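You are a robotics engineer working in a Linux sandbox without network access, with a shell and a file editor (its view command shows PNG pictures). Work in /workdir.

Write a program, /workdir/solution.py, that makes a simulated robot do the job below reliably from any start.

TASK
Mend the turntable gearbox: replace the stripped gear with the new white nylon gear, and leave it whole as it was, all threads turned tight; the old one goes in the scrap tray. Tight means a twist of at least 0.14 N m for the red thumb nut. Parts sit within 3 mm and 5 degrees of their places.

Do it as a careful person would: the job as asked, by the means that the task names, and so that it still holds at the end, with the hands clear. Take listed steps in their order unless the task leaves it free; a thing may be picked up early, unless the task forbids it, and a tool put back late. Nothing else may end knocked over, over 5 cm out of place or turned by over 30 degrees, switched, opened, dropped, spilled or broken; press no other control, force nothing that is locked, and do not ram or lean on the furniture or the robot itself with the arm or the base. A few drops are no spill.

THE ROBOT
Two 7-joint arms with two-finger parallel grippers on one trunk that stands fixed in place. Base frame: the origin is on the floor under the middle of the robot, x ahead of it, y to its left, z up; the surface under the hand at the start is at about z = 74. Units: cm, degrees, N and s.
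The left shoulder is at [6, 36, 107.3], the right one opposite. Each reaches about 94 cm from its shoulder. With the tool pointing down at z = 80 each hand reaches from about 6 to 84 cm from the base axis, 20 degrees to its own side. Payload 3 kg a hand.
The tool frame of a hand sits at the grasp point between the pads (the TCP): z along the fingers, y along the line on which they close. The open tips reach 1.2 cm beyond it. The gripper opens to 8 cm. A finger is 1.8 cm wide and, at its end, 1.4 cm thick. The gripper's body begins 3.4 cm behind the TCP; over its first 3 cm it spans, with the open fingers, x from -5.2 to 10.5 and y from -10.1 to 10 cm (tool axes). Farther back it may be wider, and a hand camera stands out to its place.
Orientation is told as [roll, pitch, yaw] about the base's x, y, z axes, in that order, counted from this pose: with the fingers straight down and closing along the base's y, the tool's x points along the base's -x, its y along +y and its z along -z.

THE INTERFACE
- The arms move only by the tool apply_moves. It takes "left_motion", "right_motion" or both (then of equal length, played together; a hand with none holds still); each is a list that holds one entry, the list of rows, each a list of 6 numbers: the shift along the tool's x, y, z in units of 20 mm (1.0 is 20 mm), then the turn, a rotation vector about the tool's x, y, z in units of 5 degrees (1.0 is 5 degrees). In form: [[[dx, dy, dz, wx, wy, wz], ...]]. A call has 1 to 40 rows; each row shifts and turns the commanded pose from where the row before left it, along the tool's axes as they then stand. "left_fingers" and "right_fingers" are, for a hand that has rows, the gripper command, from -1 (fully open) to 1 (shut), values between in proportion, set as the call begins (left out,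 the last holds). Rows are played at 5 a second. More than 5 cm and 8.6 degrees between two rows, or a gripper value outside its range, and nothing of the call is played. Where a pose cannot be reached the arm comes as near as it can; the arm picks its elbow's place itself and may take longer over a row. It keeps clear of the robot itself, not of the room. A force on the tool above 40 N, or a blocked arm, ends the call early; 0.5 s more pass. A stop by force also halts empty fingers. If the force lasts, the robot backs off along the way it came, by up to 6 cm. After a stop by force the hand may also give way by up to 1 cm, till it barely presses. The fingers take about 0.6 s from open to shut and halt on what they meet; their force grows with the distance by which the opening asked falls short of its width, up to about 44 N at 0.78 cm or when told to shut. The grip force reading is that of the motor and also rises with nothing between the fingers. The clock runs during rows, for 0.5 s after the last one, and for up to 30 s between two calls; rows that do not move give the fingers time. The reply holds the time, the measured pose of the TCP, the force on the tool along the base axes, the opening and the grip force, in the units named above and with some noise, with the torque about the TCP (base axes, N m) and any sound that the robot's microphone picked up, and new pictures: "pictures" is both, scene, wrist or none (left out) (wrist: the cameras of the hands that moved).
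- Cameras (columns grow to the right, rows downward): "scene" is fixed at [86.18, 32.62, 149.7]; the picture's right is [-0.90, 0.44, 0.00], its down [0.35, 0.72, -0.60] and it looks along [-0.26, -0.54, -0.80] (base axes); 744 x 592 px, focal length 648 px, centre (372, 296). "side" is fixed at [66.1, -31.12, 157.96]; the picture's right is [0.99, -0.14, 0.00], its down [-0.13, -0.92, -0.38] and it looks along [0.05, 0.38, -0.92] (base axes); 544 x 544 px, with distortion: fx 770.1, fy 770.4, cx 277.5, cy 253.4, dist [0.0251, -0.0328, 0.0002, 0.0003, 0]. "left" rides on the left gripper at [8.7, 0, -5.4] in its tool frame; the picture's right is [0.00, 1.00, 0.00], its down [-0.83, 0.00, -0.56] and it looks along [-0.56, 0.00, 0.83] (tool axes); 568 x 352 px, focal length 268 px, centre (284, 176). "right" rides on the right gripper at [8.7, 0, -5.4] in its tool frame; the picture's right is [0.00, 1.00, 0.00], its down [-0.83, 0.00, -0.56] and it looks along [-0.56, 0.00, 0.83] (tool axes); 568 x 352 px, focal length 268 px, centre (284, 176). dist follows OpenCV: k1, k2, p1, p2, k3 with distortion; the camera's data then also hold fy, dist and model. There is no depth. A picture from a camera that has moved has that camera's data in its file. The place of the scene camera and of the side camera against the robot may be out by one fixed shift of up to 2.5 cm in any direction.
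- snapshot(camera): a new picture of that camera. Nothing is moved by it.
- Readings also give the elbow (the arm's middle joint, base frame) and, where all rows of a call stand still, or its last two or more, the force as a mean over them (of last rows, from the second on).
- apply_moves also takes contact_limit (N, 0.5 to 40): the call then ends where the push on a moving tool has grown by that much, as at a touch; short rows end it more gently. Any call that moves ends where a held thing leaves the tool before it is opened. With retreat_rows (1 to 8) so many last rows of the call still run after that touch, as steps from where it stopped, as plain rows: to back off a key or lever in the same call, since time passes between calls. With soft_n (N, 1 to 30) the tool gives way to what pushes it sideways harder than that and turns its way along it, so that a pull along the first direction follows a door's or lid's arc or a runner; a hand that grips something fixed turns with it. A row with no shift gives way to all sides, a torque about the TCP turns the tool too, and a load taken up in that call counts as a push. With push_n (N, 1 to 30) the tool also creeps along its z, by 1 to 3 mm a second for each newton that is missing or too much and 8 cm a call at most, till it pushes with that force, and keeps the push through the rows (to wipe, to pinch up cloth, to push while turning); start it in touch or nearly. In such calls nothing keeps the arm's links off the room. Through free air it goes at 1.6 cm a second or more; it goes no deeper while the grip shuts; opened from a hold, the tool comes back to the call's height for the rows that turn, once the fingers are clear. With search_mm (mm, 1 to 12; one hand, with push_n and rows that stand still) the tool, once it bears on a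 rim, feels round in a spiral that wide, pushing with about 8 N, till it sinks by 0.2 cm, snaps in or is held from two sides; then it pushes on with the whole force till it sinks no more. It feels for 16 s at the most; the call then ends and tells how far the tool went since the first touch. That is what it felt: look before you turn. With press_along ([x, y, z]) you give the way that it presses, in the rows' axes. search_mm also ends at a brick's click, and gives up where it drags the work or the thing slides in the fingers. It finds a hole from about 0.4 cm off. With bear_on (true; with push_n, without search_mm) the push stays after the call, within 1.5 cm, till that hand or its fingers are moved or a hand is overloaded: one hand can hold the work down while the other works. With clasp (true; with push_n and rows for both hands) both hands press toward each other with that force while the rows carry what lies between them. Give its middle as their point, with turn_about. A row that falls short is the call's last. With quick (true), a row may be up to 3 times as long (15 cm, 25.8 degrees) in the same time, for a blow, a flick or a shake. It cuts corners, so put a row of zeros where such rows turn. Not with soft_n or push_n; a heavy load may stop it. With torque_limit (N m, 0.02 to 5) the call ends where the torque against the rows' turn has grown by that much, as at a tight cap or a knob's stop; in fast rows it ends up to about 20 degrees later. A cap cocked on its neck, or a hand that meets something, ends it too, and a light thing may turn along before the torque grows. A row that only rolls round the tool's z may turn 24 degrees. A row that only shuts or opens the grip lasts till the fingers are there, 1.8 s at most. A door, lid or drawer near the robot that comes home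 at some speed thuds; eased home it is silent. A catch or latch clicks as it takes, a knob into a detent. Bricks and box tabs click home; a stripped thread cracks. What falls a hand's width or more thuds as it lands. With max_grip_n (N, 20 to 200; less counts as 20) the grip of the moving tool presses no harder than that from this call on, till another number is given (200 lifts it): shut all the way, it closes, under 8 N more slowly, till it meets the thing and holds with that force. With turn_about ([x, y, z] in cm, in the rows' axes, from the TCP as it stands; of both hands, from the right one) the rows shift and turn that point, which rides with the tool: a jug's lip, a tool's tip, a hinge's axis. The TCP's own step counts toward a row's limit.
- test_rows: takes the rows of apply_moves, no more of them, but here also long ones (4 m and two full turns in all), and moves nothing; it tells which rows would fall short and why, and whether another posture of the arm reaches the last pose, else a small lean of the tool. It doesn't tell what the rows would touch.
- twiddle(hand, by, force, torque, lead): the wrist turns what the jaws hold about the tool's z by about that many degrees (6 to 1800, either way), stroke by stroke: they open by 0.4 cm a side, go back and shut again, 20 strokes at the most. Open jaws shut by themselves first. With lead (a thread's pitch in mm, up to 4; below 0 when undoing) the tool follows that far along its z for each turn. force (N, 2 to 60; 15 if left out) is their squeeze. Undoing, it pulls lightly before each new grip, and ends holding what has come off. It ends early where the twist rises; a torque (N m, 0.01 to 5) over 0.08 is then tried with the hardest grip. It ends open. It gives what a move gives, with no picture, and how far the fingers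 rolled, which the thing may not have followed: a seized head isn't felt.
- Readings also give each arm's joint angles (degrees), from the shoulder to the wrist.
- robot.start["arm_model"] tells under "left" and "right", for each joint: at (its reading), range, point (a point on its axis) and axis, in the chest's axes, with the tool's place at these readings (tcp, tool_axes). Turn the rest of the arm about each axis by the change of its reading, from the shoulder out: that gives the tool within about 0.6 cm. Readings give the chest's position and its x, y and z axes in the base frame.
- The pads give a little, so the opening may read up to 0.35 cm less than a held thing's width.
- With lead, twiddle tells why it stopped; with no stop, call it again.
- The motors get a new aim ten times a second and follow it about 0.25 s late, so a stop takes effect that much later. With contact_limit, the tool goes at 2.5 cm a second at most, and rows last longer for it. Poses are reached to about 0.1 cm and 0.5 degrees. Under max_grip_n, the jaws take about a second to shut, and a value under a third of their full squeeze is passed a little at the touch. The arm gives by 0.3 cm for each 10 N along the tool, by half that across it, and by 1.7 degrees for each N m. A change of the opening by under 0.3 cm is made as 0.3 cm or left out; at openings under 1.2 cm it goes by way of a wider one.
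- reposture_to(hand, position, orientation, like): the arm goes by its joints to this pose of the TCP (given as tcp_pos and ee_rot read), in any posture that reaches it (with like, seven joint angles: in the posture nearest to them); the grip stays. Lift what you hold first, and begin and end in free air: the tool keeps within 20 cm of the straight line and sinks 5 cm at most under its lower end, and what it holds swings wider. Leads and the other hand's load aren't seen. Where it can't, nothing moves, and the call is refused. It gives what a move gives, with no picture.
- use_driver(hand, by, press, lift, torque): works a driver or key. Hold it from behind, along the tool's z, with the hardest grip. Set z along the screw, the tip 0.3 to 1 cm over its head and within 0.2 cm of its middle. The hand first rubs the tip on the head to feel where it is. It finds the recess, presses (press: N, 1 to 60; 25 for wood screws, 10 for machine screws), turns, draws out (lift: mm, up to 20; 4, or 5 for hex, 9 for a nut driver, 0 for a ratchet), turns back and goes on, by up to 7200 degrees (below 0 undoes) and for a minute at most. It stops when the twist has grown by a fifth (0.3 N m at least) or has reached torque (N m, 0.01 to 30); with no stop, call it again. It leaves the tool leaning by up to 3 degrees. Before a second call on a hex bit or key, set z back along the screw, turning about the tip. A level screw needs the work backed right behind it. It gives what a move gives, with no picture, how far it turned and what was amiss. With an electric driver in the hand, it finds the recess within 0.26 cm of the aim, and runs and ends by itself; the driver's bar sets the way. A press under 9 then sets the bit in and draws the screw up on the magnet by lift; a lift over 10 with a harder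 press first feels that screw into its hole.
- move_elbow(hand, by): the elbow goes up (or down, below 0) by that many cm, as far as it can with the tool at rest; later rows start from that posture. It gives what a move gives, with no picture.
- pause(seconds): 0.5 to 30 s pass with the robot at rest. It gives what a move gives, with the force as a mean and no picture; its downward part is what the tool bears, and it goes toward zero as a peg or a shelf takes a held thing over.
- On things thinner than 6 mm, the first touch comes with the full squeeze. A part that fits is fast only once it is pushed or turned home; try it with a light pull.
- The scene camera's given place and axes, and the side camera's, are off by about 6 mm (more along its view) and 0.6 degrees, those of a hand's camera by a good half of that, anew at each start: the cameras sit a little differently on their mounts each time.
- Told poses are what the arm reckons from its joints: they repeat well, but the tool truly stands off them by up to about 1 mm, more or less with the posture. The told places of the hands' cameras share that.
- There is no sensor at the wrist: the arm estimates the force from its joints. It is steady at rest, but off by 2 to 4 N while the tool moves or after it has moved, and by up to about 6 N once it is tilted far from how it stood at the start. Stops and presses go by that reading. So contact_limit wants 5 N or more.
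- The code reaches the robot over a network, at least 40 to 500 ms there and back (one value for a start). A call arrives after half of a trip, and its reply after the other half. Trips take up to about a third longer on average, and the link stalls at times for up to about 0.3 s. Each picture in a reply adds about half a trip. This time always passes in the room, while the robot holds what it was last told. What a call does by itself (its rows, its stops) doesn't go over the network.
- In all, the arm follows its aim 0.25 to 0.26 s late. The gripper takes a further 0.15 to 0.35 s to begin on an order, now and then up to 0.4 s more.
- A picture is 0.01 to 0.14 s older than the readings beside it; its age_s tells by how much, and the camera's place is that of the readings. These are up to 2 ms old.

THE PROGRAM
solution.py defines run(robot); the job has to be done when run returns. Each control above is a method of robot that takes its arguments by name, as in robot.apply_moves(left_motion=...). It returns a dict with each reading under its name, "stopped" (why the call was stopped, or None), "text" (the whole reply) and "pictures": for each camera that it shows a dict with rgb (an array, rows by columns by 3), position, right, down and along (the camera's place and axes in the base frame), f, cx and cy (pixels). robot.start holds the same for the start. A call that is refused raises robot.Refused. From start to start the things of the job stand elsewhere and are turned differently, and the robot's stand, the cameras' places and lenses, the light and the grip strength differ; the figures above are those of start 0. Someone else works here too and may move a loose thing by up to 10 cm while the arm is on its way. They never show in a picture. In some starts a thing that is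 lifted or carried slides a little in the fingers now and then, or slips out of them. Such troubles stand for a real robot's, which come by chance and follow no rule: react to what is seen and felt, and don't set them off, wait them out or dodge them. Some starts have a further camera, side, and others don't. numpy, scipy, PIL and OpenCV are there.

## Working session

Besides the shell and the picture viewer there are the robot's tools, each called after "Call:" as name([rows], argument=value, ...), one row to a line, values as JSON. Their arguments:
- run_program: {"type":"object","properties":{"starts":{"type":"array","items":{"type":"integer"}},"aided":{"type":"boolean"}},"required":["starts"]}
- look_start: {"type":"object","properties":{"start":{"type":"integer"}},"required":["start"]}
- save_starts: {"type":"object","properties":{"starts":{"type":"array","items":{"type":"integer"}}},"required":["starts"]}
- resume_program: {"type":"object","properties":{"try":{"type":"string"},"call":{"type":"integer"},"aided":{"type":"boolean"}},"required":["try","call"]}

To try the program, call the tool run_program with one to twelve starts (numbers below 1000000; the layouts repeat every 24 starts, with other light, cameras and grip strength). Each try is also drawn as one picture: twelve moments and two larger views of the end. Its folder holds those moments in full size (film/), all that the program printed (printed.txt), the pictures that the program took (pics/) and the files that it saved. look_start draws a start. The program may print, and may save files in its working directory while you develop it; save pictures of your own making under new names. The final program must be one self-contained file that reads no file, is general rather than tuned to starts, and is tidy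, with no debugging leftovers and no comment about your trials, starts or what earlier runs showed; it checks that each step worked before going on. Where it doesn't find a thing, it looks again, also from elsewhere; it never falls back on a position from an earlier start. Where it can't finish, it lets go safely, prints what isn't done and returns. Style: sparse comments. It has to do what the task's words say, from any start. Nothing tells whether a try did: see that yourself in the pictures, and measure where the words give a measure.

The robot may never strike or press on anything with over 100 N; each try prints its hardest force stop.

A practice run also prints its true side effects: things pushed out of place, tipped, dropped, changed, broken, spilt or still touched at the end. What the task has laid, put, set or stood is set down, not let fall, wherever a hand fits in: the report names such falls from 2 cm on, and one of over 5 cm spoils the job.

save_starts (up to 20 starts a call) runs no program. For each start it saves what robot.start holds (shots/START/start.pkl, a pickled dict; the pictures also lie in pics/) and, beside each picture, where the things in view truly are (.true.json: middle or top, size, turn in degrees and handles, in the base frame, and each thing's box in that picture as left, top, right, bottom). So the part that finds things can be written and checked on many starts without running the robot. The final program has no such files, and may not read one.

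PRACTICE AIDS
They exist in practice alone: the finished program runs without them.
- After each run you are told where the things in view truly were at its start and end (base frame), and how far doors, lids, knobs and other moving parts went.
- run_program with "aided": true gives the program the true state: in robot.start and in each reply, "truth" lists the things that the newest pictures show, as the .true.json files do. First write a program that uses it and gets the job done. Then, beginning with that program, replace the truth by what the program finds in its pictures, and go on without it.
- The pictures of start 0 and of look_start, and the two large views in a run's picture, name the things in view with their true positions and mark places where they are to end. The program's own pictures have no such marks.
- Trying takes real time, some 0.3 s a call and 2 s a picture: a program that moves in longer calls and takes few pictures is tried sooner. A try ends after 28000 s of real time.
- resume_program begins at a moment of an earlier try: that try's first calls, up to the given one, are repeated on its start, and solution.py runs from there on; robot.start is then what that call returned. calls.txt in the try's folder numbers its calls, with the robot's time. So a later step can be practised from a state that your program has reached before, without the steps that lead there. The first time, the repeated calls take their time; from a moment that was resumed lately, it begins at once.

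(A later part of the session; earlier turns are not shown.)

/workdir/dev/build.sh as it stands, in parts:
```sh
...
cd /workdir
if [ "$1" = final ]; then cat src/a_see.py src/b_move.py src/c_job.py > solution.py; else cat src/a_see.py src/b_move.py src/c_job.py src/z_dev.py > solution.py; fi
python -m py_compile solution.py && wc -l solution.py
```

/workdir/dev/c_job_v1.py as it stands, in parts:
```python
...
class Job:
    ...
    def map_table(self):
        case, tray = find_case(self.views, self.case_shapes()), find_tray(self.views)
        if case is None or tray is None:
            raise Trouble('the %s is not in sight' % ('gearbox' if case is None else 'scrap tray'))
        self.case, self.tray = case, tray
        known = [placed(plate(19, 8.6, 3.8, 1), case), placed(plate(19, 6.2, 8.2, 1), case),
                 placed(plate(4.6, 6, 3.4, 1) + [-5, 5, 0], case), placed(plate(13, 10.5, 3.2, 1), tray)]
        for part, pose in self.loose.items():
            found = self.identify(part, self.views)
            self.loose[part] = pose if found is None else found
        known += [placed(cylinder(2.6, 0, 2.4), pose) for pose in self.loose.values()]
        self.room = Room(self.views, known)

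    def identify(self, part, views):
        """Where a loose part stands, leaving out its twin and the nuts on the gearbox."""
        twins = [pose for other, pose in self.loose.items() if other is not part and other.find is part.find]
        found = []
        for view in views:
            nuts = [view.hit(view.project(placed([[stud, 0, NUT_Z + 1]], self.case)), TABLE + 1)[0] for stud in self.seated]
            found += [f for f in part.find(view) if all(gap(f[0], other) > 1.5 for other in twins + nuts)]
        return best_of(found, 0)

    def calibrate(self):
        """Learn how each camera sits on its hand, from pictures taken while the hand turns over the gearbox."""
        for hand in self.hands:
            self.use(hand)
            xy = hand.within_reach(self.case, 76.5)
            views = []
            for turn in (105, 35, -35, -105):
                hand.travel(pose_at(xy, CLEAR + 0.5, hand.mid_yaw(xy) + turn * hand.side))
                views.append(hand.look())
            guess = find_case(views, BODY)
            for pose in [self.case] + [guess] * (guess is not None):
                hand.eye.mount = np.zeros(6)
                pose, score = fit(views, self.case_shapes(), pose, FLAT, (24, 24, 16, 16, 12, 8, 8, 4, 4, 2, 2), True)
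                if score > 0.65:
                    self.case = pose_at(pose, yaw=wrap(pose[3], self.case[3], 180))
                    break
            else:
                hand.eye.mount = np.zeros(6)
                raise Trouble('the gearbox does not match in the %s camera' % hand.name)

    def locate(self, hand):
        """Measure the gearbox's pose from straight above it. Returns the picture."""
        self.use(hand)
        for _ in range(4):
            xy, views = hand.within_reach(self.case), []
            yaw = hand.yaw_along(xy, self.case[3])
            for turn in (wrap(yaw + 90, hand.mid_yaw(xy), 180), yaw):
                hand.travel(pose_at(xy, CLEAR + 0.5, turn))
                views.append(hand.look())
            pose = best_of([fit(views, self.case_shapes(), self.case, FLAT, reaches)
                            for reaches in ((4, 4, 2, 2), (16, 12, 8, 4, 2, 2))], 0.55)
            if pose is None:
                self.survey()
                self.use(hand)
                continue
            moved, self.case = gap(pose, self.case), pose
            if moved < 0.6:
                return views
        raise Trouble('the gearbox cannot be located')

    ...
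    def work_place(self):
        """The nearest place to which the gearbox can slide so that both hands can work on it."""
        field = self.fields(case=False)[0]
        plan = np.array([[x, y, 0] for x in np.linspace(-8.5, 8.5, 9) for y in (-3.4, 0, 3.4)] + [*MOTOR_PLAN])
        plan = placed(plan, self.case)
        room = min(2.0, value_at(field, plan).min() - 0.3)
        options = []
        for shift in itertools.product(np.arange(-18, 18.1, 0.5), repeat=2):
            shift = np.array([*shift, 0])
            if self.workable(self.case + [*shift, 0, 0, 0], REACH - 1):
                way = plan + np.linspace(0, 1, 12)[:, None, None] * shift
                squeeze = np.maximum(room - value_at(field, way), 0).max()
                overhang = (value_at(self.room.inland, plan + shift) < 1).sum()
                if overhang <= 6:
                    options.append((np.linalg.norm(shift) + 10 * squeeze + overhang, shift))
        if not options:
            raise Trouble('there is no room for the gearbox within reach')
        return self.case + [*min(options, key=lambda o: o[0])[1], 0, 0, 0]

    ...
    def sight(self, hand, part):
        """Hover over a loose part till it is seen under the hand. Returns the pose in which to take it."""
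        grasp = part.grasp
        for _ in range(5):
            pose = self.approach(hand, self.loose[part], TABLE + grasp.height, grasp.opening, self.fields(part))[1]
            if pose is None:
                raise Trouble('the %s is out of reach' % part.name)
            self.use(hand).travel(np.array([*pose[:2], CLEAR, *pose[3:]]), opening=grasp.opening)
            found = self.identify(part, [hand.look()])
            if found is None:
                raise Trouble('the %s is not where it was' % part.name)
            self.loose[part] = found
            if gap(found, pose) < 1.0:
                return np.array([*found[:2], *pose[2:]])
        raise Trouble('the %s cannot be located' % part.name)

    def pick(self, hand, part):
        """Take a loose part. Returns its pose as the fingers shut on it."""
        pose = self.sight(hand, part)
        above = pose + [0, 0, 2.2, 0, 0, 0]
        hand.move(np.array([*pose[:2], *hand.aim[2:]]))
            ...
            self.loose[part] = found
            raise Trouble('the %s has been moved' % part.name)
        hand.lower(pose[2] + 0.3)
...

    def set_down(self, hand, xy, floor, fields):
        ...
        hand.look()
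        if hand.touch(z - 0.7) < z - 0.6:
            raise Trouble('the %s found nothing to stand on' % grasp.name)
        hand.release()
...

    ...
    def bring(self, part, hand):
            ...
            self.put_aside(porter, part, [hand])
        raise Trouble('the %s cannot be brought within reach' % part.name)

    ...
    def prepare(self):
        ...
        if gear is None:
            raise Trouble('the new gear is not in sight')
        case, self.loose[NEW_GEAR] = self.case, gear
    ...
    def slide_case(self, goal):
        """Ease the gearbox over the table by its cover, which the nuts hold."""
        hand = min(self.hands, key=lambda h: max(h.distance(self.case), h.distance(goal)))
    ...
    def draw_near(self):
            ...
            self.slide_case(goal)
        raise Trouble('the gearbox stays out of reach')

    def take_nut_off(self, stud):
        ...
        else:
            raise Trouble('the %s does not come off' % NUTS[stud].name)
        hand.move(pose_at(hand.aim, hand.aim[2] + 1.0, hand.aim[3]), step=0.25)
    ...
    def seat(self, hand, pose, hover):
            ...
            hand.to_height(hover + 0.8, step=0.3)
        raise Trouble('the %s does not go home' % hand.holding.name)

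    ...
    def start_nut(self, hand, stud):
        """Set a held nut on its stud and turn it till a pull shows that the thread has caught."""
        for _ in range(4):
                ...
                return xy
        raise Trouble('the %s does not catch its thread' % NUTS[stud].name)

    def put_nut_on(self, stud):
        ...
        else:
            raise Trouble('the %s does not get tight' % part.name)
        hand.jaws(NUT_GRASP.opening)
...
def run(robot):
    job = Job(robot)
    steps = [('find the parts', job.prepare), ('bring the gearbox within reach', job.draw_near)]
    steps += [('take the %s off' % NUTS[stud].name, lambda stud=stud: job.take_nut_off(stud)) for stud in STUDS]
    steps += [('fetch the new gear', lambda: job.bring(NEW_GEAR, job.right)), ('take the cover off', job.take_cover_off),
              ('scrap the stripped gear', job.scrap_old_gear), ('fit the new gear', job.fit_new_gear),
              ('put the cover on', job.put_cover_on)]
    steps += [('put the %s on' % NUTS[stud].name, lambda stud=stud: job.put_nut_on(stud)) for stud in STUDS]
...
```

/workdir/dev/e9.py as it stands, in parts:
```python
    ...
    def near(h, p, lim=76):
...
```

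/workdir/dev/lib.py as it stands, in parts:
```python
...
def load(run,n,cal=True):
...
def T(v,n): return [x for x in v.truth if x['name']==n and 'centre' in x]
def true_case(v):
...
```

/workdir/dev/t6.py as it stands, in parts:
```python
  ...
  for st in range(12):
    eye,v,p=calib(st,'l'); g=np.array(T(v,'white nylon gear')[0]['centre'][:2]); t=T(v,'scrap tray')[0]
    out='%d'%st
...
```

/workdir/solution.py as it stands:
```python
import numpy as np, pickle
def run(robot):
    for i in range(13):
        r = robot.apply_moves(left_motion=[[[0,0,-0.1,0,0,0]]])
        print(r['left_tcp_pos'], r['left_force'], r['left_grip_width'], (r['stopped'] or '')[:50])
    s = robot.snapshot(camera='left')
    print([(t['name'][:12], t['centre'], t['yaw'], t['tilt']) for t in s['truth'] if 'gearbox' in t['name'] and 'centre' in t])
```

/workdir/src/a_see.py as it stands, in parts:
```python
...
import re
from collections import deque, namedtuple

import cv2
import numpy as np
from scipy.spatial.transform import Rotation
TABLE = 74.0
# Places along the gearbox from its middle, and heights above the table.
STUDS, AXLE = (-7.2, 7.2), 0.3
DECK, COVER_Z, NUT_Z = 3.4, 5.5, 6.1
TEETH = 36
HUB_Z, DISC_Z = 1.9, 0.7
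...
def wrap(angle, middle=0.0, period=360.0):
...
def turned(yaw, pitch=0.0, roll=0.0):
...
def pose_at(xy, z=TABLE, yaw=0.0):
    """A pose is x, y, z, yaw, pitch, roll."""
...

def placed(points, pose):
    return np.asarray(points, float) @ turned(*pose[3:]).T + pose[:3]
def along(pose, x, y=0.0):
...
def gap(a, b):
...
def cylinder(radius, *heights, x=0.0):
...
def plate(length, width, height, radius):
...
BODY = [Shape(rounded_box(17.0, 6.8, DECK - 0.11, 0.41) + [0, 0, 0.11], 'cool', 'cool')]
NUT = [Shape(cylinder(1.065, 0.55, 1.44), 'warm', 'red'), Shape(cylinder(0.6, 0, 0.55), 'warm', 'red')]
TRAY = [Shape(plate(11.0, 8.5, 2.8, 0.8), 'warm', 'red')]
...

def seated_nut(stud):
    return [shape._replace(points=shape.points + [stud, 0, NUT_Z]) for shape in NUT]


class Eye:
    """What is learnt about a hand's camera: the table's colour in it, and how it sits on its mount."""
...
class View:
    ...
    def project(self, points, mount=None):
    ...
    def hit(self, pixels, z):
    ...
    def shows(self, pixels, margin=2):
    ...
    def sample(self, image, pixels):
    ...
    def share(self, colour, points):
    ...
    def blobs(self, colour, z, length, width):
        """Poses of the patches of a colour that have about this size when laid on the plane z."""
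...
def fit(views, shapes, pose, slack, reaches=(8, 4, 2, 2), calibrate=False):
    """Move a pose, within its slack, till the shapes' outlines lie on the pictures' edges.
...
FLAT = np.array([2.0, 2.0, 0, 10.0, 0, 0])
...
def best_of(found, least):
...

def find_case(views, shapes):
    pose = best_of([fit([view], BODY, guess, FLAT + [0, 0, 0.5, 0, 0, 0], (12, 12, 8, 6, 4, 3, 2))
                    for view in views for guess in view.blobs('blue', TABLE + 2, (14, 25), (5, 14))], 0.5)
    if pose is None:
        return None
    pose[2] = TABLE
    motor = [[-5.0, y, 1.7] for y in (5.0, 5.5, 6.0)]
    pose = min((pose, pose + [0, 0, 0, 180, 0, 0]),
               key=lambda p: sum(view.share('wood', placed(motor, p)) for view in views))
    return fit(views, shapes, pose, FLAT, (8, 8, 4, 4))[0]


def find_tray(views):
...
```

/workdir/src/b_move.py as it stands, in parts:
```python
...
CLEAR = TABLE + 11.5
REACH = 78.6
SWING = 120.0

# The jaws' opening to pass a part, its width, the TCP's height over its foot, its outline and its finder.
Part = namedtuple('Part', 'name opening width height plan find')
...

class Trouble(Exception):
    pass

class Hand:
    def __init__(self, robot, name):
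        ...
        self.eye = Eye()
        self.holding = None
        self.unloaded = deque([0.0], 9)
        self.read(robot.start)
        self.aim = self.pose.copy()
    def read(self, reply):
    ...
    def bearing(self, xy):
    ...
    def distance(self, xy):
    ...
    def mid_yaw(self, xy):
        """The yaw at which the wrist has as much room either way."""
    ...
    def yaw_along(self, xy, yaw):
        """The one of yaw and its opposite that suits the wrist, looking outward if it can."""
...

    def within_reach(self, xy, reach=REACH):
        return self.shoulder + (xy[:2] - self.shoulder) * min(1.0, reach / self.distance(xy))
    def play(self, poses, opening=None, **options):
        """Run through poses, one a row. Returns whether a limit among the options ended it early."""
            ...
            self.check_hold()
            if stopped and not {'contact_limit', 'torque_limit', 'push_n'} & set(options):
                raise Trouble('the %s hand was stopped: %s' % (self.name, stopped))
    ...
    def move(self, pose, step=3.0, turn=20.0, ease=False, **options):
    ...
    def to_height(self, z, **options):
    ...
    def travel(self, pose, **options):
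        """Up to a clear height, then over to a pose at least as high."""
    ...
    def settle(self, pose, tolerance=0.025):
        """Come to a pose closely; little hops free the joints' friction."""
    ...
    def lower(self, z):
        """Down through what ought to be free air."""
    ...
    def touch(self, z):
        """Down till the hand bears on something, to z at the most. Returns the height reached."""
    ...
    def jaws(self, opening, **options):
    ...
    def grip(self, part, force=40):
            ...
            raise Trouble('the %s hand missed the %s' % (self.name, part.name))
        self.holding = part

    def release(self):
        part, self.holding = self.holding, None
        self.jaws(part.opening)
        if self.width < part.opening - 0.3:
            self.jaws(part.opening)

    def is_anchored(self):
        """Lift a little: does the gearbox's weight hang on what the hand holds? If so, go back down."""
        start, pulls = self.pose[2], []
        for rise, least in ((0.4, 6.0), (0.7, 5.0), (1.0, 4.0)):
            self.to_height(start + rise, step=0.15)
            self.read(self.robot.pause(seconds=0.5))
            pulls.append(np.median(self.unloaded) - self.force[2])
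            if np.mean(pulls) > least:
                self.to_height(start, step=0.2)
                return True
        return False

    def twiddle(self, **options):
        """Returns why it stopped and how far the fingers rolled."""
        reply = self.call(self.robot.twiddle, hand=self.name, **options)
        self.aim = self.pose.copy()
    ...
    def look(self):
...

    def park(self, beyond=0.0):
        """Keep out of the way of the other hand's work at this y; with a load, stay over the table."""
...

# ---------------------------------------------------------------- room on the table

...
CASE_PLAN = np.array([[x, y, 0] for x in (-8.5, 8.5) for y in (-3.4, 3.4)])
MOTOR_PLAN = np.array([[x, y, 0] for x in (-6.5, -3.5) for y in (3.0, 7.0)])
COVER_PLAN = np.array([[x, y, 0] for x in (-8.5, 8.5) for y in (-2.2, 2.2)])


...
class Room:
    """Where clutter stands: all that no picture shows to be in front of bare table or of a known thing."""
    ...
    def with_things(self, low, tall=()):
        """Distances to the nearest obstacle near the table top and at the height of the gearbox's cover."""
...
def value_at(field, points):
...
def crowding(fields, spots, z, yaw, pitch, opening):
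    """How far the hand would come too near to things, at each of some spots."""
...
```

```bash
cd /workdir; cp -r src dev/src_v1; python - <<'E'
p='src/a_see.py'; s=open(p).read()
s=s.replace("""STUDS, AXLE = (-7.2, 7.2), 0.3
DECK, COVER_Z, NUT_Z = 3.4, 5.5, 6.1
""","""STUD, AXLE = 7.2, 0.3
DECK, COVER_Z, NUT_Z, STUD_TOP = 3.4, 5.5, 6.1, 6.8
""")
s=s.replace("""def seated_nut(stud):
    return [shape._replace(points=shape.points + [stud, 0, NUT_Z]) for shape in NUT]


""","")
s=s.replace("""def find_case(views, shapes):
    pose = best_of([fit([view], BODY, guess, FLAT + [0, 0, 0.5, 0, 0, 0], (12, 12, 8, 6, 4, 3, 2))
                    for view in views for guess in view.blobs('blue', TABLE + 2, (14, 25), (5, 14))], 0.5)
    if pose is None:
        return None
    pose[2] = TABLE
    motor = [[-5.0, y, 1.7] for y in (5.0, 5.5, 6.0)]
    pose = min((pose, pose + [0, 0, 0, 180, 0, 0]),
               key=lambda p: sum(view.share('wood', placed(motor, p)) for view in views))
    return fit(views, shapes, pose, FLAT, (8, 8, 4, 4))[0]
""","""def facing(views, case):
    \"\"\"The gearbox's pose, turned so that its x runs from the brass gear to the black one.\"\"\"
    votes = 0
    for view in views:
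        brass, black = (view.project(placed(cylinder(1.0, DECK + DISC_Z, x=x), case)) for x in (-3.3, 3.3))
        if view.shows(brass).all() and view.shows(black).all():
            cool = view.channels['cool']
            votes += np.clip(np.median(view.sample(cool, black)) - np.median(view.sample(cool, brass)), -15, 15)
    return pose_at(case, yaw=wrap(case[3] + 180 * (votes < 0)))


def find_case(views, shapes):
    pose = best_of([fit([view], BODY, guess, FLAT + [0, 0, 0.5, 0, 0, 0], (12, 12, 8, 6, 4, 3, 2))
                    for view in views for guess in view.blobs('blue', TABLE + 2, (14, 25), (5, 14))], 0.5)
    return None if pose is None else fit(views, shapes, facing(views, pose), FLAT, (8, 8, 4, 4))[0]
""")
s=s.replace("""def placed(points, pose):""","""def raised(pose, z):
    return np.array([*pose[:2], z, *pose[3:]])


def placed(points, pose):""")
open(p,'w').write(s)

p='src/b_move.py'; s=open(p).read()
a=s.index("# The jaws' opening"); b=s.index("class Trouble")
s=s[:a]+'''TIP = 1.3

# The jaws' opening to pass a part, its width, the TCP's height over its foot, its radius, its seat and its finder.
Part = namedtuple('Part', 'name opening width height radius seat find')
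NEW_GEAR = Part('new gear', 2.8, 1.4, 2.3, 1.8, (AXLE, 0, DECK), new_gears)
OLD_GEAR = NEW_GEAR._replace(name='stripped gear', find=old_gears)
COVER = Part('cover', 6.4, 4.38, 1.5, 8.8, (0, 0, COVER_Z), covers)
NUTS = [Part(name, 3.6, 2.08, 1.5, 1.2, (x, 0, NUT_Z), loose_nuts) for name, x in (('first nut', -STUD), ('second nut', STUD))]
PARTS = [NEW_GEAR, OLD_GEAR, COVER, *NUTS]


'''+s[b:]
s=s.replace("SWING = 120.0\n\nTIP","SWING = 120.0\nTIP")
s=s.replace("""        self.holding = None
        self.unloaded""","""        self.holding = None
        self.offset, self.twist = np.zeros(3), 0.0
        self.unloaded""")
s=s.replace("""not {'contact_limit', 'torque_limit', 'push_n'} & set(options)""","""not {'contact_limit', 'push_n'} & set(options)""")
s=s.replace("""        self.holding = part

    def release(self):
        part, self.holding = self.holding, None
        self.jaws(part.opening)
        if self.width < part.opening - 0.3:
            self.jaws(part.opening)
""","""        self.holding = part

    def take(self, part, place, pose):
        \"\"\"From above a part's place, go down to a pose and grip it there.\"\"\"
        self.lower(pose[2] + 0.3)
        self.settle(pose, 0.04)
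        self.grip(part)
        self.offset = (place[:3] - self.pose[:3]) @ turned(self.pose[3]) * [1, 0, 1]
        self.twist = place[3] - self.pose[3]

    def placing(self, place, yaw):
        \"\"\"The pose that puts the held part at a place.\"\"\"
        tcp = place[:3] - turned(yaw) @ self.offset
        return pose_at(tcp, tcp[2], yaw)

    def release(self):
        part, self.holding = self.holding, None
        if part:
            self.jaws(part.opening)
            if self.width < part.opening - 0.3:
                self.jaws(part.opening)
            self.aim[2] = self.pose[2]
""")
a=s.index("    def park(self"); b=s.index("# ---------------------------------------------------------------- room")
s=s[:a].rstrip()+"\n\n\n"+s[b:]
open(p,'w').write(s)
E
cat > src/c_job.py <<'E'


# ---------------------------------------------------------------- the job

PITCH = 0.1
THREAD = 2160
TIGHT = 0.2


class Job:
    def __init__(self, robot):
        self.left, self.right = self.hands = [Hand(robot, name) for name in ('left', 'right')]
        self.case = self.home = self.tray = self.room = None
        self.views = []
        self.mounted = {OLD_GEAR, COVER, *NUTS}
        self.loose = {}
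        self.undone = dict.fromkeys(NUTS, 0.0)

    def nearest(self, xy):
        return min(self.hands, key=lambda hand: hand.distance(xy))

    def holder(self, part):
        return next((hand for hand in self.hands if hand.holding is part), None)

    def lift(self, nut):
        return float(np.clip(self.undone[nut], 0, THREAD)) * PITCH / 360

    def place(self, part):
        """Where a part sits on the gearbox; a nut stands as high as it is undone."""
        xyz = placed(part.seat, self.case)
        return pose_at(xyz, xyz[2] + (self.lift(part) if part in NUTS else 0), self.case[3])

    def case_shapes(self):
        return BODY + [shape._replace(points=shape.points + nut.seat + [0, 0, self.lift(nut)])
                       for nut in NUTS if nut in self.mounted for shape in NUT]

    def park(self, hand, beyond=0.0):
        """Take a hand clear of work at this y; a load stays over free table."""
        y = hand.side * max(34, hand.side * beyond + 26)
        if hand.side * (y - hand.aim[1]) < 0.5 and (hand.holding or hand.aim[0] < 49):
            return
        pose = pose_at((48, y), TABLE + 24, -20 * hand.side)
        if hand.holding:
            spots = np.array([[[x, y + dy] for dy in (-8, 0, 8)] for x in range(52, 72)])
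            room = np.minimum(value_at(self.fields()[0], spots), value_at(self.room.inland, spots))
            pose = pose_at(spots[np.argmax(room.sum(axis=1)), 1], CLEAR, -90 * hand.side)
        hand.travel(pose)

    def use(self, hand, place=(0, 0)):
        self.park(self.right if hand is self.left else self.left, place[1])
        return hand

    # ------------------------------------------------------------ looking

    def survey(self, wider=False):
        spots = [(58, 32), (72, 22), (58, 18), (58, 4)] + [(72, 6), (48, 12), (72, 40)] * wider
        self.views = []
        for hand in self.hands:
            if not hand.holding:
                self.use(hand)
                for x, y in spots:
                    hand.travel(pose_at((x, y * hand.side), TABLE + 26))
                    self.views.append(hand.look())
        self.map_table()

    def map_table(self):
        case, tray = find_case(self.views, self.case_shapes()), find_tray(self.views)
        if case is None or tray is None:
            raise Trouble('the %s is not in sight' % ('gearbox' if case is None else 'scrap tray'))
        if self.home is not None and gap(case, self.case) > 2:
            self.home += case - self.case
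        self.case, self.tray = case, tray
        for part in PARTS:
            if part not in self.mounted and not self.holder(part):
                found = self.identify(part, self.views)
                if found is not None:
                    self.loose[part] = found
        known = [placed(plate(19, 8.6, 3.8, 1), case), placed(plate(19, 6.2, 8.2, 1), case),
                 placed(plate(4.6, 6, 3.4, 1) + [-5, 5, 0], case), placed(plate(13, 10.5, 3.2, 1), tray)]
        known += [placed(plan_of(part, 0.9), pose) for part, pose in self.loose.items()]
        self.room = Room(self.views, known)

    def identify(self, part, views):
        """Where a loose part stands, leaving out its twin and the nuts on the gearbox."""
        twins = [pose for other, pose in self.loose.items() if other is not part and other.find is part.find]
        found = []
        for view in views:
            nuts = [view.hit(view.project(self.place(nut)[None, :3] + [0, 0, 1]), TABLE + 1)[0]
                    for nut in NUTS if nut in self.mounted]
            found += [f for f in part.find(view) if all(gap(f[0], other) > 1.5 for other in twins + nuts)]
        return best_of(found, 0)

    def search(self, part):
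        """Look for a part whose whereabouts are unknown. Returns whether it lies on the table."""
        for wider in (False, True):
            if part in self.loose:
                break
            if wider:
                for hand in self.hands:
                    self.put_aside(hand)
            self.survey(wider)
        return part in self.loose

    def calibrate(self):
        """Learn how each camera sits on its hand, from pictures taken while the hand turns over the gearbox."""
        seen = list(self.views)
        for hand in self.hands:
            xy = self.use(hand, self.case).within_reach(self.case, 76.5)
            views = []
            for turn in (105, 35, -35, -105):
                hand.travel(pose_at(xy, CLEAR + 0.5, hand.mid_yaw(xy) + turn * hand.side))
                views.append(hand.look())
            guess = find_case(views, BODY)
            for pose in [self.case] + [guess] * (guess is not None):
                hand.eye.mount = np.zeros(6)
                pose, score = fit(views, self.case_shapes(), pose, FLAT, (24, 24, 16, 16, 12, 8, 8, 4, 4, 2, 2), True)
                if score > 0.65:
                    self.case = pose
                    break
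            else:
                hand.eye.mount = np.zeros(6)
                raise Trouble('the gearbox does not match in the %s camera' % hand.name)
            seen += views
        self.case = facing(seen, self.case)

    def locate(self, hand):
        """Measure the gearbox's pose from straight above it. Returns the pictures."""
        for _ in range(4):
            xy, views = self.use(hand, self.case).within_reach(self.case), []
            yaw = hand.yaw_along(xy, self.case[3])
            for turn in (wrap(yaw + 90, hand.mid_yaw(xy), 180), yaw):
                hand.travel(pose_at(xy, CLEAR + 0.5, turn))
                views.append(hand.look())
            pose = best_of([fit(views, self.case_shapes(), self.case, FLAT, reaches)
                            for reaches in ((4, 4, 2, 2), (16, 12, 8, 4, 2, 2))], 0.55)
            if pose is None:
                self.survey()
                continue
            moved, self.case = gap(pose, self.case), pose
            if moved < 0.6:
                return views
        raise Trouble('the gearbox cannot be located')

    # ------------------------------------------------------------ planning

    def fields(self, without=None, case=True, tray=True):
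        low = [placed(plan_of(part), pose) for part, pose in self.loose.items() if part is not without]
        low += [placed(TRAY[0].points, self.tray)] * tray
        low += [placed(CASE_PLAN, self.case), placed(MOTOR_PLAN, self.case)] * case
        return self.room.with_things(low, [placed(plan_of(COVER), self.case)] * case)

    def approach(self, hand, part, place, fields, pitch=None):
        """The cost of the least crowded pose in which to grip a part at a place, and that pose.

        The hand leans, by pitch only, where reach asks it.
        """
        lean = max(0.0, (hand.distance(place) - REACH) / 0.29)
        middle, z = hand.mid_yaw(place), place[2] + part.height
        yaws = wrap(place[3] + np.array([0, 180]), middle) if part is COVER else middle + np.arange(-135, 136, 7.5)
        options = [(np.inf, None)]
        for yaw in yaws:
            tilt = -lean / (np.cos(np.radians(yaw - hand.bearing(place))) or 1e-9) if pitch is None else pitch
            if abs(tilt) <= 32 and abs(yaw - middle) < 136:
                cost = crowding(fields, place[None], z, yaw, tilt, part.opening)[0]
                options.append((cost + 0.02 * abs(tilt) + 0.002 * abs(yaw - hand.bearing(place)),
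                                np.array([*place[:2], z, yaw, tilt, 0])))
        return min(options, key=lambda o: o[0])

    def free_place(self, near, part, users):
        """A place for a part on the table, near another, where each of some (hand, pitch) can work."""
        fields = self.fields()
        spots = near[:2] + np.array(list(itertools.product(np.arange(-36, 36.1, 1.5), repeat=2)))
        for hand, _ in users:
            reach = np.linalg.norm(spots - hand.shoulder, axis=1)
            spots = spots[(reach > 48) & (reach < REACH - 2)]
        options = []
        for yaw in range(0, 180, 30) if part is COVER else [0]:
            spine = spots[:, None] + placed([[x, 0, 0] for x in (-6.5, -3, 0, 3, 6.5) if abs(x) < part.radius - 1 or not x],
                                            pose_at((0, 0), yaw=yaw))[:, :2]
            room, inland = (value_at(field, spine).min(axis=1) for field in (fields[0], self.room.inland))
            keep = (room > 4) & (inland > 3.5)
            cost = 0.1 * np.linalg.norm(spots - near[:2], axis=1) + 0.3 * np.maximum(8 - inland, 0) + 0.3 * np.maximum(5.5 - room, 0)
            for hand, pitch in users:
                yaws = [hand.yaw_along(near, yaw)] if part is COVER else hand.mid_yaw(near) + np.arange(-105, 106, 15)
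                cost[keep] += 2 * np.min([crowding(fields, spots[keep], TABLE + part.height, turn, pitch, part.opening + 1)
                                          for turn in yaws], axis=0)
            options += [(c, pose_at(spot, yaw=yaw)) for c, spot in zip(cost[keep], spots[keep])]
        if not options:
            raise Trouble('there is no free place on the table')
        return min(options, key=lambda o: o[0])[1]

    def workable(self, pose, reach):
        studs = [along(pose, x) for x in (-STUD, STUD)]
        return all(hand.distance(pose) < reach for hand in self.hands) and all(self.nearest(xy).distance(xy) < reach for xy in studs)

    def work_place(self):
        """The nearest place to which the gearbox can slide so that both hands can work on it."""
        field = self.fields(case=False)[0]
        plan = np.array([[x, y, 0] for x in np.linspace(-8.5, 8.5, 9) for y in (-3.4, 0, 3.4)] + [*MOTOR_PLAN])
        plan = placed(plan, self.case)
        room = min(2.0, value_at(field, plan).min() - 0.3)
        options = []
        for shift in itertools.product(np.arange(-18, 18.1, 0.5), repeat=2):
            shift = np.array([*shift, 0])
            if self.workable(self.case + [*shift, 0, 0, 0], REACH - 1):
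                way = plan + np.linspace(0, 1, 12)[:, None, None] * shift
                squeeze = np.maximum(room - value_at(field, way), 0).max()
                overhang = (value_at(self.room.inland, plan + shift) < 1).sum()
                if overhang <= 6:
                    options.append((np.linalg.norm(shift) + 10 * squeeze + overhang, shift))
        if not options:
            raise Trouble('there is no room for the gearbox within reach')
        return self.case + [*min(options, key=lambda o: o[0])[1], 0, 0, 0]

    # ------------------------------------------------------------ loose parts

    def sight(self, hand, part):
        """Hover over a loose part till it is seen under the hand. Returns the pose in which to take it."""
        for _ in range(5):
            pose = self.approach(hand, part, self.loose[part], self.fields(part))[1]
            if pose is None:
                raise Trouble('the %s is out of reach' % part.name)
            self.use(hand, pose).travel(raised(pose, CLEAR), opening=part.opening)
            found = self.identify(part, [hand.look()])
            if found is None:
                del self.loose[part]
                raise Trouble('the %s is not where it was' % part.name)
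            self.loose[part] = found
            if gap(found, pose) < 1.0:
                yaw = wrap(found[3], pose[3], 180) if part is COVER else pose[3]
                return np.array([*found[:2], pose[2], yaw, *pose[4:]])
        raise Trouble('the %s cannot be located' % part.name)

    def pick(self, hand, part):
        pose = self.sight(hand, part)
        hand.move(raised(pose, hand.aim[2]))
        hand.lower(pose[2] + 2.2)
        found = self.identify(part, [hand.look()])
        if found is not None and gap(found, pose) > 0.5:
            self.loose[part] = found
            raise Trouble('the %s has been moved' % part.name)
        hand.take(part, self.loose[part], pose)
        del self.loose[part]

    def set_down(self, hand, place, fields):
        """Stand what a hand holds at a place, and let go."""
        part = hand.holding
        pose = self.approach(hand, part, place, fields, hand.pitch())[1]
        self.use(hand, pose).travel(raised(pose, CLEAR))
        hand.lower(pose[2] + 1.6)
        if hand.touch(pose[2] - 0.9) < pose[2] - 0.8:
            raise Trouble('the %s found nothing to stand on' % part.name)
        self.loose[part] = place
        hand.release()
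        hand.shift(2.5, step=0.8)

    def put_aside(self, hand, receiver=None):
        """Stand whatever a hand holds on the table, if need be where another hand can take it."""
        if hand.holding:
            users = [(hand, hand.pitch())] + [(receiver, 0.0)] * bool(receiver)
            place = self.free_place(self.case if receiver else hand.pose, hand.holding, users)
            self.set_down(hand, place, self.fields())

    def bring(self, part, hand):
        """Have a part stand on the table where a hand can take it upright."""
        for _ in range(3):
            if self.holder(part):
                self.put_aside(self.holder(part), hand)
            if not self.search(part):
                raise Missing('the %s is not to be found' % part.name)
            place = self.loose[part]
            costs = {h: self.approach(h, part, place, self.fields(part))[0] + 2 * bool(h.holding) for h in self.hands}
            porter = min(costs, key=costs.get)
            if hand.distance(place) < REACH - 0.5 and costs[hand] < costs[porter] + 2:
                return
            self.put_aside(porter)
            self.pick(porter, part)
        raise Trouble('the %s cannot be brought within reach' % part.name)

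    def lift_off(self, hand, part, height, rise):
        """Take a part straight up from its seat."""
        self.locate(hand)
        place = self.place(part)
        yaw = hand.yaw_along(place, place[3])
        # The cover is held off its middle, so that the fingers stay beside the gears' axles.
        pose = pose_at(along(pose_at(place, yaw=yaw), -0.8 * (part is COVER)), place[2] + height, yaw)
        hand.travel(raised(pose, CLEAR), opening=part.opening)
        try:
            hand.take(part, place, pose)
            hand.shift(rise, step=0.3)
        except Trouble:
            hand.release()
            raise
        finally:
            self.mounted.discard(part)

    def fetch(self, hand, part):
        """Take a part afresh, wherever it is; one that is nowhere to be seen may have fallen onto its seat."""
        if hand.holding is not part:
            self.put_aside(hand)
        try:
            if part not in self.mounted:
                self.bring(part, hand)
                return self.pick(hand, part)
        except Missing:
            pass
        self.lift_off(hand, part, 0.0 if part is COVER else part.height, 2.0 if part is COVER else 3.2)

    def seat(self, hand, place, yaw, depth):
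        """Lower a held part over its pins, which stand this deep in it, feeling for them if it lands on top."""
        part, pose = hand.holding, hand.placing(place, yaw)
        hand.move(raised(pose, hand.aim[2]))
        hand.lower(pose[2] + depth + 1.8)
        hand.settle(raised(pose, pose[2] + depth + 1.5))
        if hand.touch(pose[2] - 0.3) > pose[2] + 0.3:
            hand.play([hand.aim.copy()] * 3, push_n=8, search_mm=5)
            hand.touch(pose[2] - 0.3)
        if hand.pose[2] > pose[2] + 0.3:
            # It may have slid in the fingers: feel how high it stands beside its pins.
            low = hand.pose.copy()
            hand.shift(depth + 0.6, step=0.3)
            hand.move(raised(pose_at(along(low, 0, 0.8), yaw=yaw), hand.aim[2]))
            top = hand.touch(low[2])
            hand.shift(0.6)
            hand.settle(raised(low, hand.aim[2]))
            if top < low[2] + depth - 0.35 or hand.touch(low[2] - 0.3) > top - depth + 0.35:
                raise Trouble('the %s does not go home' % part.name)
        self.mounted.add(part)
        hand.release()
        hand.shift(2.5, step=0.5)

    # ------------------------------------------------------------ the gearbox's place

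    def prepare(self):
        self.survey(self.room is not None)
        self.calibrate()
        case = self.case
        self.map_table()
        self.case = case
        if NEW_GEAR not in self.loose:
            raise Trouble('the new gear is not in sight')
        self.locate(self.nearest(case))
        self.home = self.case.copy()

    def slide_case(self, goal):
        """Ease the gearbox over the table by its cover, which the nuts hold."""
        hand = min(self.hands, key=lambda h: max(h.distance(self.case), h.distance(goal)))
        self.locate(hand)
        x = min(np.arange(-4, 4.1, 0.25), key=lambda x: abs(x + 0.5) + 10 * max(
            0, max(hand.distance(along(p, x)) for p in (self.case, goal)) - REACH - 0.7))
        yaw, z = hand.yaw_along(self.case, self.case[3]), TABLE + COVER_Z + 0.3
        hand.travel(pose_at(along(self.case, x), CLEAR, yaw), opening=COVER.opening)
        hand.lower(z + 0.3)
        hand.settle(raised(hand.aim, z), 0.04)
        hand.grip(COVER, 200)
        try:
            hand.shift(0.6, step=0.2)
            hand.move(pose_at(along(goal, x), z + 0.6, yaw + wrap(goal[3] - self.case[3])), step=0.6, turn=2.0, ease=True)
            self.case = goal.copy()
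        finally:
            hand.to_height(z, step=0.2)
            hand.release()
        self.locate(hand)

    def draw_near(self):
        for slides in range(4):
            if self.workable(self.case, REACH):
                return slides and self.calibrate()
            self.slide_case(self.work_place())
        raise Trouble('the gearbox stays out of reach')

    def put_back(self):
        for _ in range(3):
            if gap(self.case, self.home) < 0.2 and abs(wrap(self.case[3] - self.home[3])) < 1.5:
                return
            self.slide_case(self.home)
        if gap(self.case, self.home) > 1:
            raise Trouble('the gearbox is not back in its place')

    # ------------------------------------------------------------ nuts

    def nut_pose(self, hand, nut, turn):
        place = self.place(nut)
        return pose_at(place, place[2] + nut.height + 0.05, hand.mid_yaw(place) + turn)

    def over_nut(self, hand, nut, turn):
        self.put_aside(hand)
        self.locate(hand)
        pose = self.nut_pose(hand, nut, turn)
        hand.travel(raised(pose, CLEAR), opening=nut.opening)
        hand.lower(pose[2] + 0.3)
        hand.settle(pose, 0.05)

    def stroke(self, hand, nut, sense, stiff=False):
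        """Wind the wrist back, take a fresh grip on a nut and turn it: sense 1 undoes."""
        hand.release()
        hand.move(self.nut_pose(hand, nut, -sense * SWING))
        hand.grip(nut, 40 if stiff else 25)
        self.undone[nut] += sense * 2 * SWING
        if stiff:
            hand.shift(0, sense * 45, turn=5.0)
        hand.shift(sense * PITCH * 2 * SWING / 360, sense * (2 * SWING - 45 * stiff))

    def take_nut_off(self, nut):
        hand = self.nearest(self.place(nut))
        if nut in self.mounted:
            self.over_nut(hand, nut, -SWING)
            for count in range(14):
                self.stroke(hand, nut, 1, stiff=not count)
                if self.undone[nut] >= THREAD - 2 * SWING and not hand.is_anchored():
                    break
            else:
                raise Trouble('the %s does not come off' % nut.name)
            self.mounted.remove(nut)
        elif not hand.holding and not self.search(nut):
            self.fetch(hand, nut)
        self.put_aside(hand)
        self.sight(self.nearest(self.loose[nut]) if hand.distance(self.loose[nut]) > REACH else hand, nut)

    def start_nut(self, hand, nut):
        """Set a held nut on its stud and turn it till a pull shows that the thread has caught."""
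        self.undone[nut] = THREAD
        for _ in range(2):
            self.locate(hand)
            pose = self.nut_pose(hand, nut, SWING)
            hand.travel(raised(pose, CLEAR))
            hand.lower(pose[2] + 1.6)
            hand.settle(raised(pose, pose[2] + 1.3))
            if hand.touch(pose[2] - 0.55) > pose[2] - 0.4:
                hand.shift(-0.1)
                hand.shift(-PITCH * 2 * SWING / 360, -2 * SWING, turn=10.0)
                if hand.is_anchored():
                    self.undone[nut] -= 2 * SWING
                    return self.mounted.add(nut)
        raise Trouble('the %s does not catch its thread' % nut.name)

    def tighten(self, hand, nut):
        while self.undone[nut] > 3 * SWING:
            self.stroke(hand, nut, -1)
        hand.release()
        hand.settle(self.nut_pose(hand, nut, 0), 0.05)
        firm = 0
        for _ in range(6):
            stopped, rolled = hand.twiddle(by=720, force=25, torque=TIGHT, lead=10 * PITCH)
            self.undone[nut] -= rolled
            firm = firm + 1 if 'torque' in stopped else 0
            if firm > 1 and (rolled < 45 or self.undone[nut] < -3 * SWING):
                break
        else:
            raise Trouble('the %s does not get tight' % nut.name)
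        self.undone[nut] = 0.0
        hand.jaws(nut.opening)
        hand.settle(self.nut_pose(hand, nut, 0), 0.05)
        hand.grip(nut)
        hand.shift(0, -20, turn=2.0)
        hand.release()
        hand.shift(2.0, step=0.5)

    def put_nut_on(self, nut):
        hand = self.nearest(self.place(nut))
        if nut in self.mounted:
            self.over_nut(hand, nut, SWING)
        else:
            self.fetch(hand, nut)
            self.start_nut(hand, nut)
        self.tighten(hand, nut)
        views = self.locate(hand)
        pose, score = fit(views, NUT, self.place(nut), [0.2, 0.2, 1, 0, 0, 0], (12, 8, 4, 2, 2))
        if score < 0.4 or pose[2] > TABLE + NUT_Z + 0.25:
            self.undone[nut] = THREAD
            self.take_nut_off(nut)
            raise Trouble('the %s is not down on the cover' % nut.name)

    # ------------------------------------------------------------ cover and gears

    def take_cover_off(self):
        if COVER in self.mounted or not (self.holder(COVER) or self.search(COVER)):
            self.fetch(self.left, COVER)
        self.park(self.left, self.case[1])

    def in_tray(self, pose):
        return (np.abs((pose[:3] - self.tray[:3]) @ turned(self.tray[3]))[:2] < [4.5, 3.3]).all()

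    def sight_tray(self, hand):
        for _ in range(4):
            xy = self.use(hand, self.tray).within_reach(self.tray)
            hand.travel(pose_at(xy, CLEAR + 1, hand.bearing(xy)))
            view = hand.look()
            tray = find_tray([view])
            if tray is None:
                self.survey()
                continue
            moved, self.tray = gap(tray, self.tray), tray
            if moved < 1.0:
                return view
        raise Trouble('the scrap tray cannot be located')

    def scrap_old_gear(self):
        hand = self.right
        if hand.holding is not OLD_GEAR and not (
                OLD_GEAR not in self.mounted and self.search(OLD_GEAR) and self.in_tray(self.loose[OLD_GEAR])):
            self.fetch(hand, OLD_GEAR)
        if hand.holding is OLD_GEAR:
            self.sight_tray(hand)
            self.set_down(hand, pose_at(hand.within_reach(self.tray), TABLE + 0.4), self.fields(tray=False))
        view = self.sight_tray(hand)
        if not holds_gear(view, self.tray):
            del self.loose[OLD_GEAR]
            raise Trouble('the stripped gear is not in the tray')

    def fit_new_gear(self):
        hand = self.right
        self.fetch(hand, NEW_GEAR)
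        self.locate(hand)
        self.seat(hand, self.place(NEW_GEAR), wrap(self.case[3] - hand.twist, hand.aim[3], 360 / TEETH), 2.4)

    def put_cover_on(self):
        hand = self.left
        if hand.holding is not COVER or self.askew:
            self.fetch(hand, COVER)
        self.locate(hand)
        self.askew = True
        self.seat(hand, self.place(COVER), hand.yaw_along(self.case, self.case[3]), 1.3)

    # ------------------------------------------------------------ the whole

    def back_off(self):
        """Let go of what is fast on the gearbox, and lift the hands."""
        for hand in self.hands:
            with suppress(Trouble):
                if hand.holding in self.mounted:
                    hand.release()
                if hand.aim[2] < CLEAR - 0.2:
                    hand.to_height(CLEAR, step=0.8)

    def finish(self):
        self.back_off()
        for hand in self.hands:
            with suppress(Trouble):
                self.put_aside(hand)
            with suppress(Trouble):
                if hand.holding:
                    hand.touch(TABLE + 1)
                    hand.release()
                self.park(hand)

    def steps(self):
        yield 'find the parts', self.prepare
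        yield 'bring the gearbox within reach', self.draw_near
        for nut in NUTS:
            yield 'take the %s off' % nut.name, partial(self.take_nut_off, nut)
        yield 'fetch the new gear', partial(self.bring, NEW_GEAR, self.right)
        yield 'take the cover off', self.take_cover_off
        yield 'put the stripped gear in the tray', self.scrap_old_gear
        yield 'fit the new gear', self.fit_new_gear
        yield 'put the cover on', self.put_cover_on
        for nut in NUTS:
            yield 'put the %s on tight' % nut.name, partial(self.put_nut_on, nut)
        yield 'put the gearbox back in its place', self.put_back

    def attempt(self, step):
        """Try a step a few times. Returns what stood in its way, if anything."""
        for _ in range(5):
            try:
                step()
                return None
            except Trouble as trouble:
                reason = str(trouble)
                self.back_off()
        return reason


def run(robot):
    job = Job(robot)
    steps = list(job.steps())
    for number, (_, step) in enumerate(steps):
        reason = job.attempt(step)
        if reason:
            print('Stopped because %s. Not done: %s.' % (reason, ', '.join(name for name, _ in steps[number:])))
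            break
    job.finish()
E
python - <<'E'
p='/workdir/src/c_job.py'; s=open(p).read()
s=s.replace("""        self.undone = dict.fromkeys(NUTS, 0.0)
""","""        self.undone = dict.fromkeys(NUTS, 0.0)
        self.askew = False
""")
open(p,'w').write(s)
p='/workdir/src/b_move.py'; s=open(p).read()
s=s.replace("""class Hand:""","""class Missing(Trouble):
    pass


class Hand:""")
s=s.replace("""    def within_reach(self""","""    def pitch(self):
        return self.aim[4] * (abs(self.aim[4]) > 1.5)

    def within_reach(self""")
s=s.replace("""COVER_PLAN = np.array([[x, y, 0] for x in (-8.5, 8.5) for y in (-2.2, 2.2)])
""","""

def plan_of(part, margin=0.0):
    \"\"\"The room that a part takes.\"\"\"
    if part is COVER:
        return plate(17 + 2 * margin, 4.4 + 2 * margin, 0.6, 0.5)
    return cylinder(1.8 + margin, 0, 2.4)
""")
s=s.replace("TIP = 1.3\n","")
open(p,'w').write(s)
p='/workdir/src/a_see.py'; s=open(p).read()
s=s.replace("from collections import deque, namedtuple\n","from collections import deque, namedtuple\nfrom contextlib import suppress\nfrom functools import partial\n")
s+='''

def holds_gear(view, tray):
    """Whether a patch as large as a gear hides the tray's red floor."""
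    floor = np.array([[x, y, 0.9] for x in np.arange(-4, 4.1, 0.25) for y in np.arange(-2.75, 2.8, 0.25)])
    return 1 - view.share('red', placed(floor, tray)) > 0.1
'''
open(p,'w').write(s)
E
python dev/lint.py; cat > dev/t21.py <<'E'
exec(open('dev/lib.py').read())
for run in sorted(glob.glob('runs/026_start*')):
    run=run[5:]; out=[]
    log=open('runs/%s/log.txt'%run).read()
    ns=[int(m[1]) for m in re.finditer(r'PIC (\d+) right HELD stripped',log)][:1]
    for n in ns:
        v=load(run,n); t=find_tray([v]); 
        floor = np.array([[x, y, 0.9] for x in np.arange(-4, 4.1, 0.25) for y in np.arange(-2.75, 2.8, 0.25)])
        out.append('%.2f'%(1 - v.share('red', placed(floor, t))))
    vs=[load(run,n,False) for n in range(1,9)]
    c=find_case(vs,BODY); tc=true_case([v for v in vs if T(v,'gearbox case')][0])
    # nut heights in first locate
    for blk in re.finditer(r'> locate.*?< locate[^\n]*case \[([^]]*)\]',log,re.S):
        if 'HELD' in blk[0]: continue
        ns=[int(x) for x in re.findall(r'PIC (\d+)',blk[0])][-2:]
        vs=[load(run,n) for n in ns]; x,y,yaw=map(float,blk[1].split()); case=pose_at((x,y),yaw=yaw)
        for sx in (-7.2,7.2):
            p=placed([sx,0,NUT_Z],case)
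            if any(gap(t['centre'],p)<1 and t['centre'][2]<81.1 for v in vs for t in T(v,'red thumb nut')):
                q,s=fit(vs,NUT,pose_at(p,p[2]),[0.2,0.2,1,0,0,0],(12,8,4,2,2)); out.append('%+.2f/%.1f'%(q[2]-80.1,s))
    print(run[4:], '%.0f'%wrap(c[3]-tc[3]), ' '.join(out))
E
python dev/t21.py
```

```text
undefined set()
no attr set()
unused set()
start0 0 0.00 -0.04/0.9 -0.03/1.0 -0.02/1.0 -0.02/1.0 -0.00/1.0 -0.01/1.0 -0.02/0.9 -0.02/1.0 +0.00/1.0 +0.00/1.0 +0.01/1.0
start10 -1 +0.01/1.0 -0.01/1.0 +0.02/1.0 -0.04/1.0 +0.01/1.0 -0.05/1.0 -0.03/1.0
start11 -1 0.00 +0.04/1.0 +0.05/1.0 +0.04/1.0 -0.00/1.0 +0.04/1.0 +0.00/1.0 -0.00/1.0 +0.03/1.0 -0.01/1.0 +0.01/1.0 -0.03/1.0
start12 0 0.00 -0.01/1.0 -0.03/0.9 +0.02/1.0 +0.01/0.9 -0.00/1.0 -0.01/0.9 -0.01/0.9 -0.01/1.0 -0.02/0.9 -0.00/1.0 -0.03/0.9
start13 -1 0.00 +0.02/1.0 +0.02/0.9 +0.00/1.0
start14 0 0.00 +0.01/1.0 +0.01/0.9 -0.05/1.0
start15 -0 0.00 -0.01/1.0 +0.01/1.0 -0.01/1.0
start4 0 0.00 +0.01/1.0 +0.00/1.0 +0.01/0.9 -0.03/1.0 -0.02/0.9 -0.09/1.0 -0.05/1.0 -0.00/1.0 -0.05/1.0 +0.03/1.0 -0.03/1.0
start5 3 0.00 +0.02/1.0 -0.03/1.0 -0.04/1.0
start7 -2 0.00 +0.01/0.9 +0.02/1.0 -0.04/0.9 -0.02/1.0 -0.04/0.9 -0.01/1.0 -0.02/1.0 -0.05/1.0 -0.01/1.0 -0.01/1.0 +0.02/0.9
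start8 -0 0.00 -0.01/1.0 +0.02/1.0 -0.01/1.0 +0.02/1.0 +0.06/1.0 +0.01/0.9 +0.00/0.9 -0.04/1.0 -0.01/1.0 -0.03/1.0 -0.00/1.0
start9 0 0.00 -0.01/1.0 -0.02/1.0 -0.01/1.0
```

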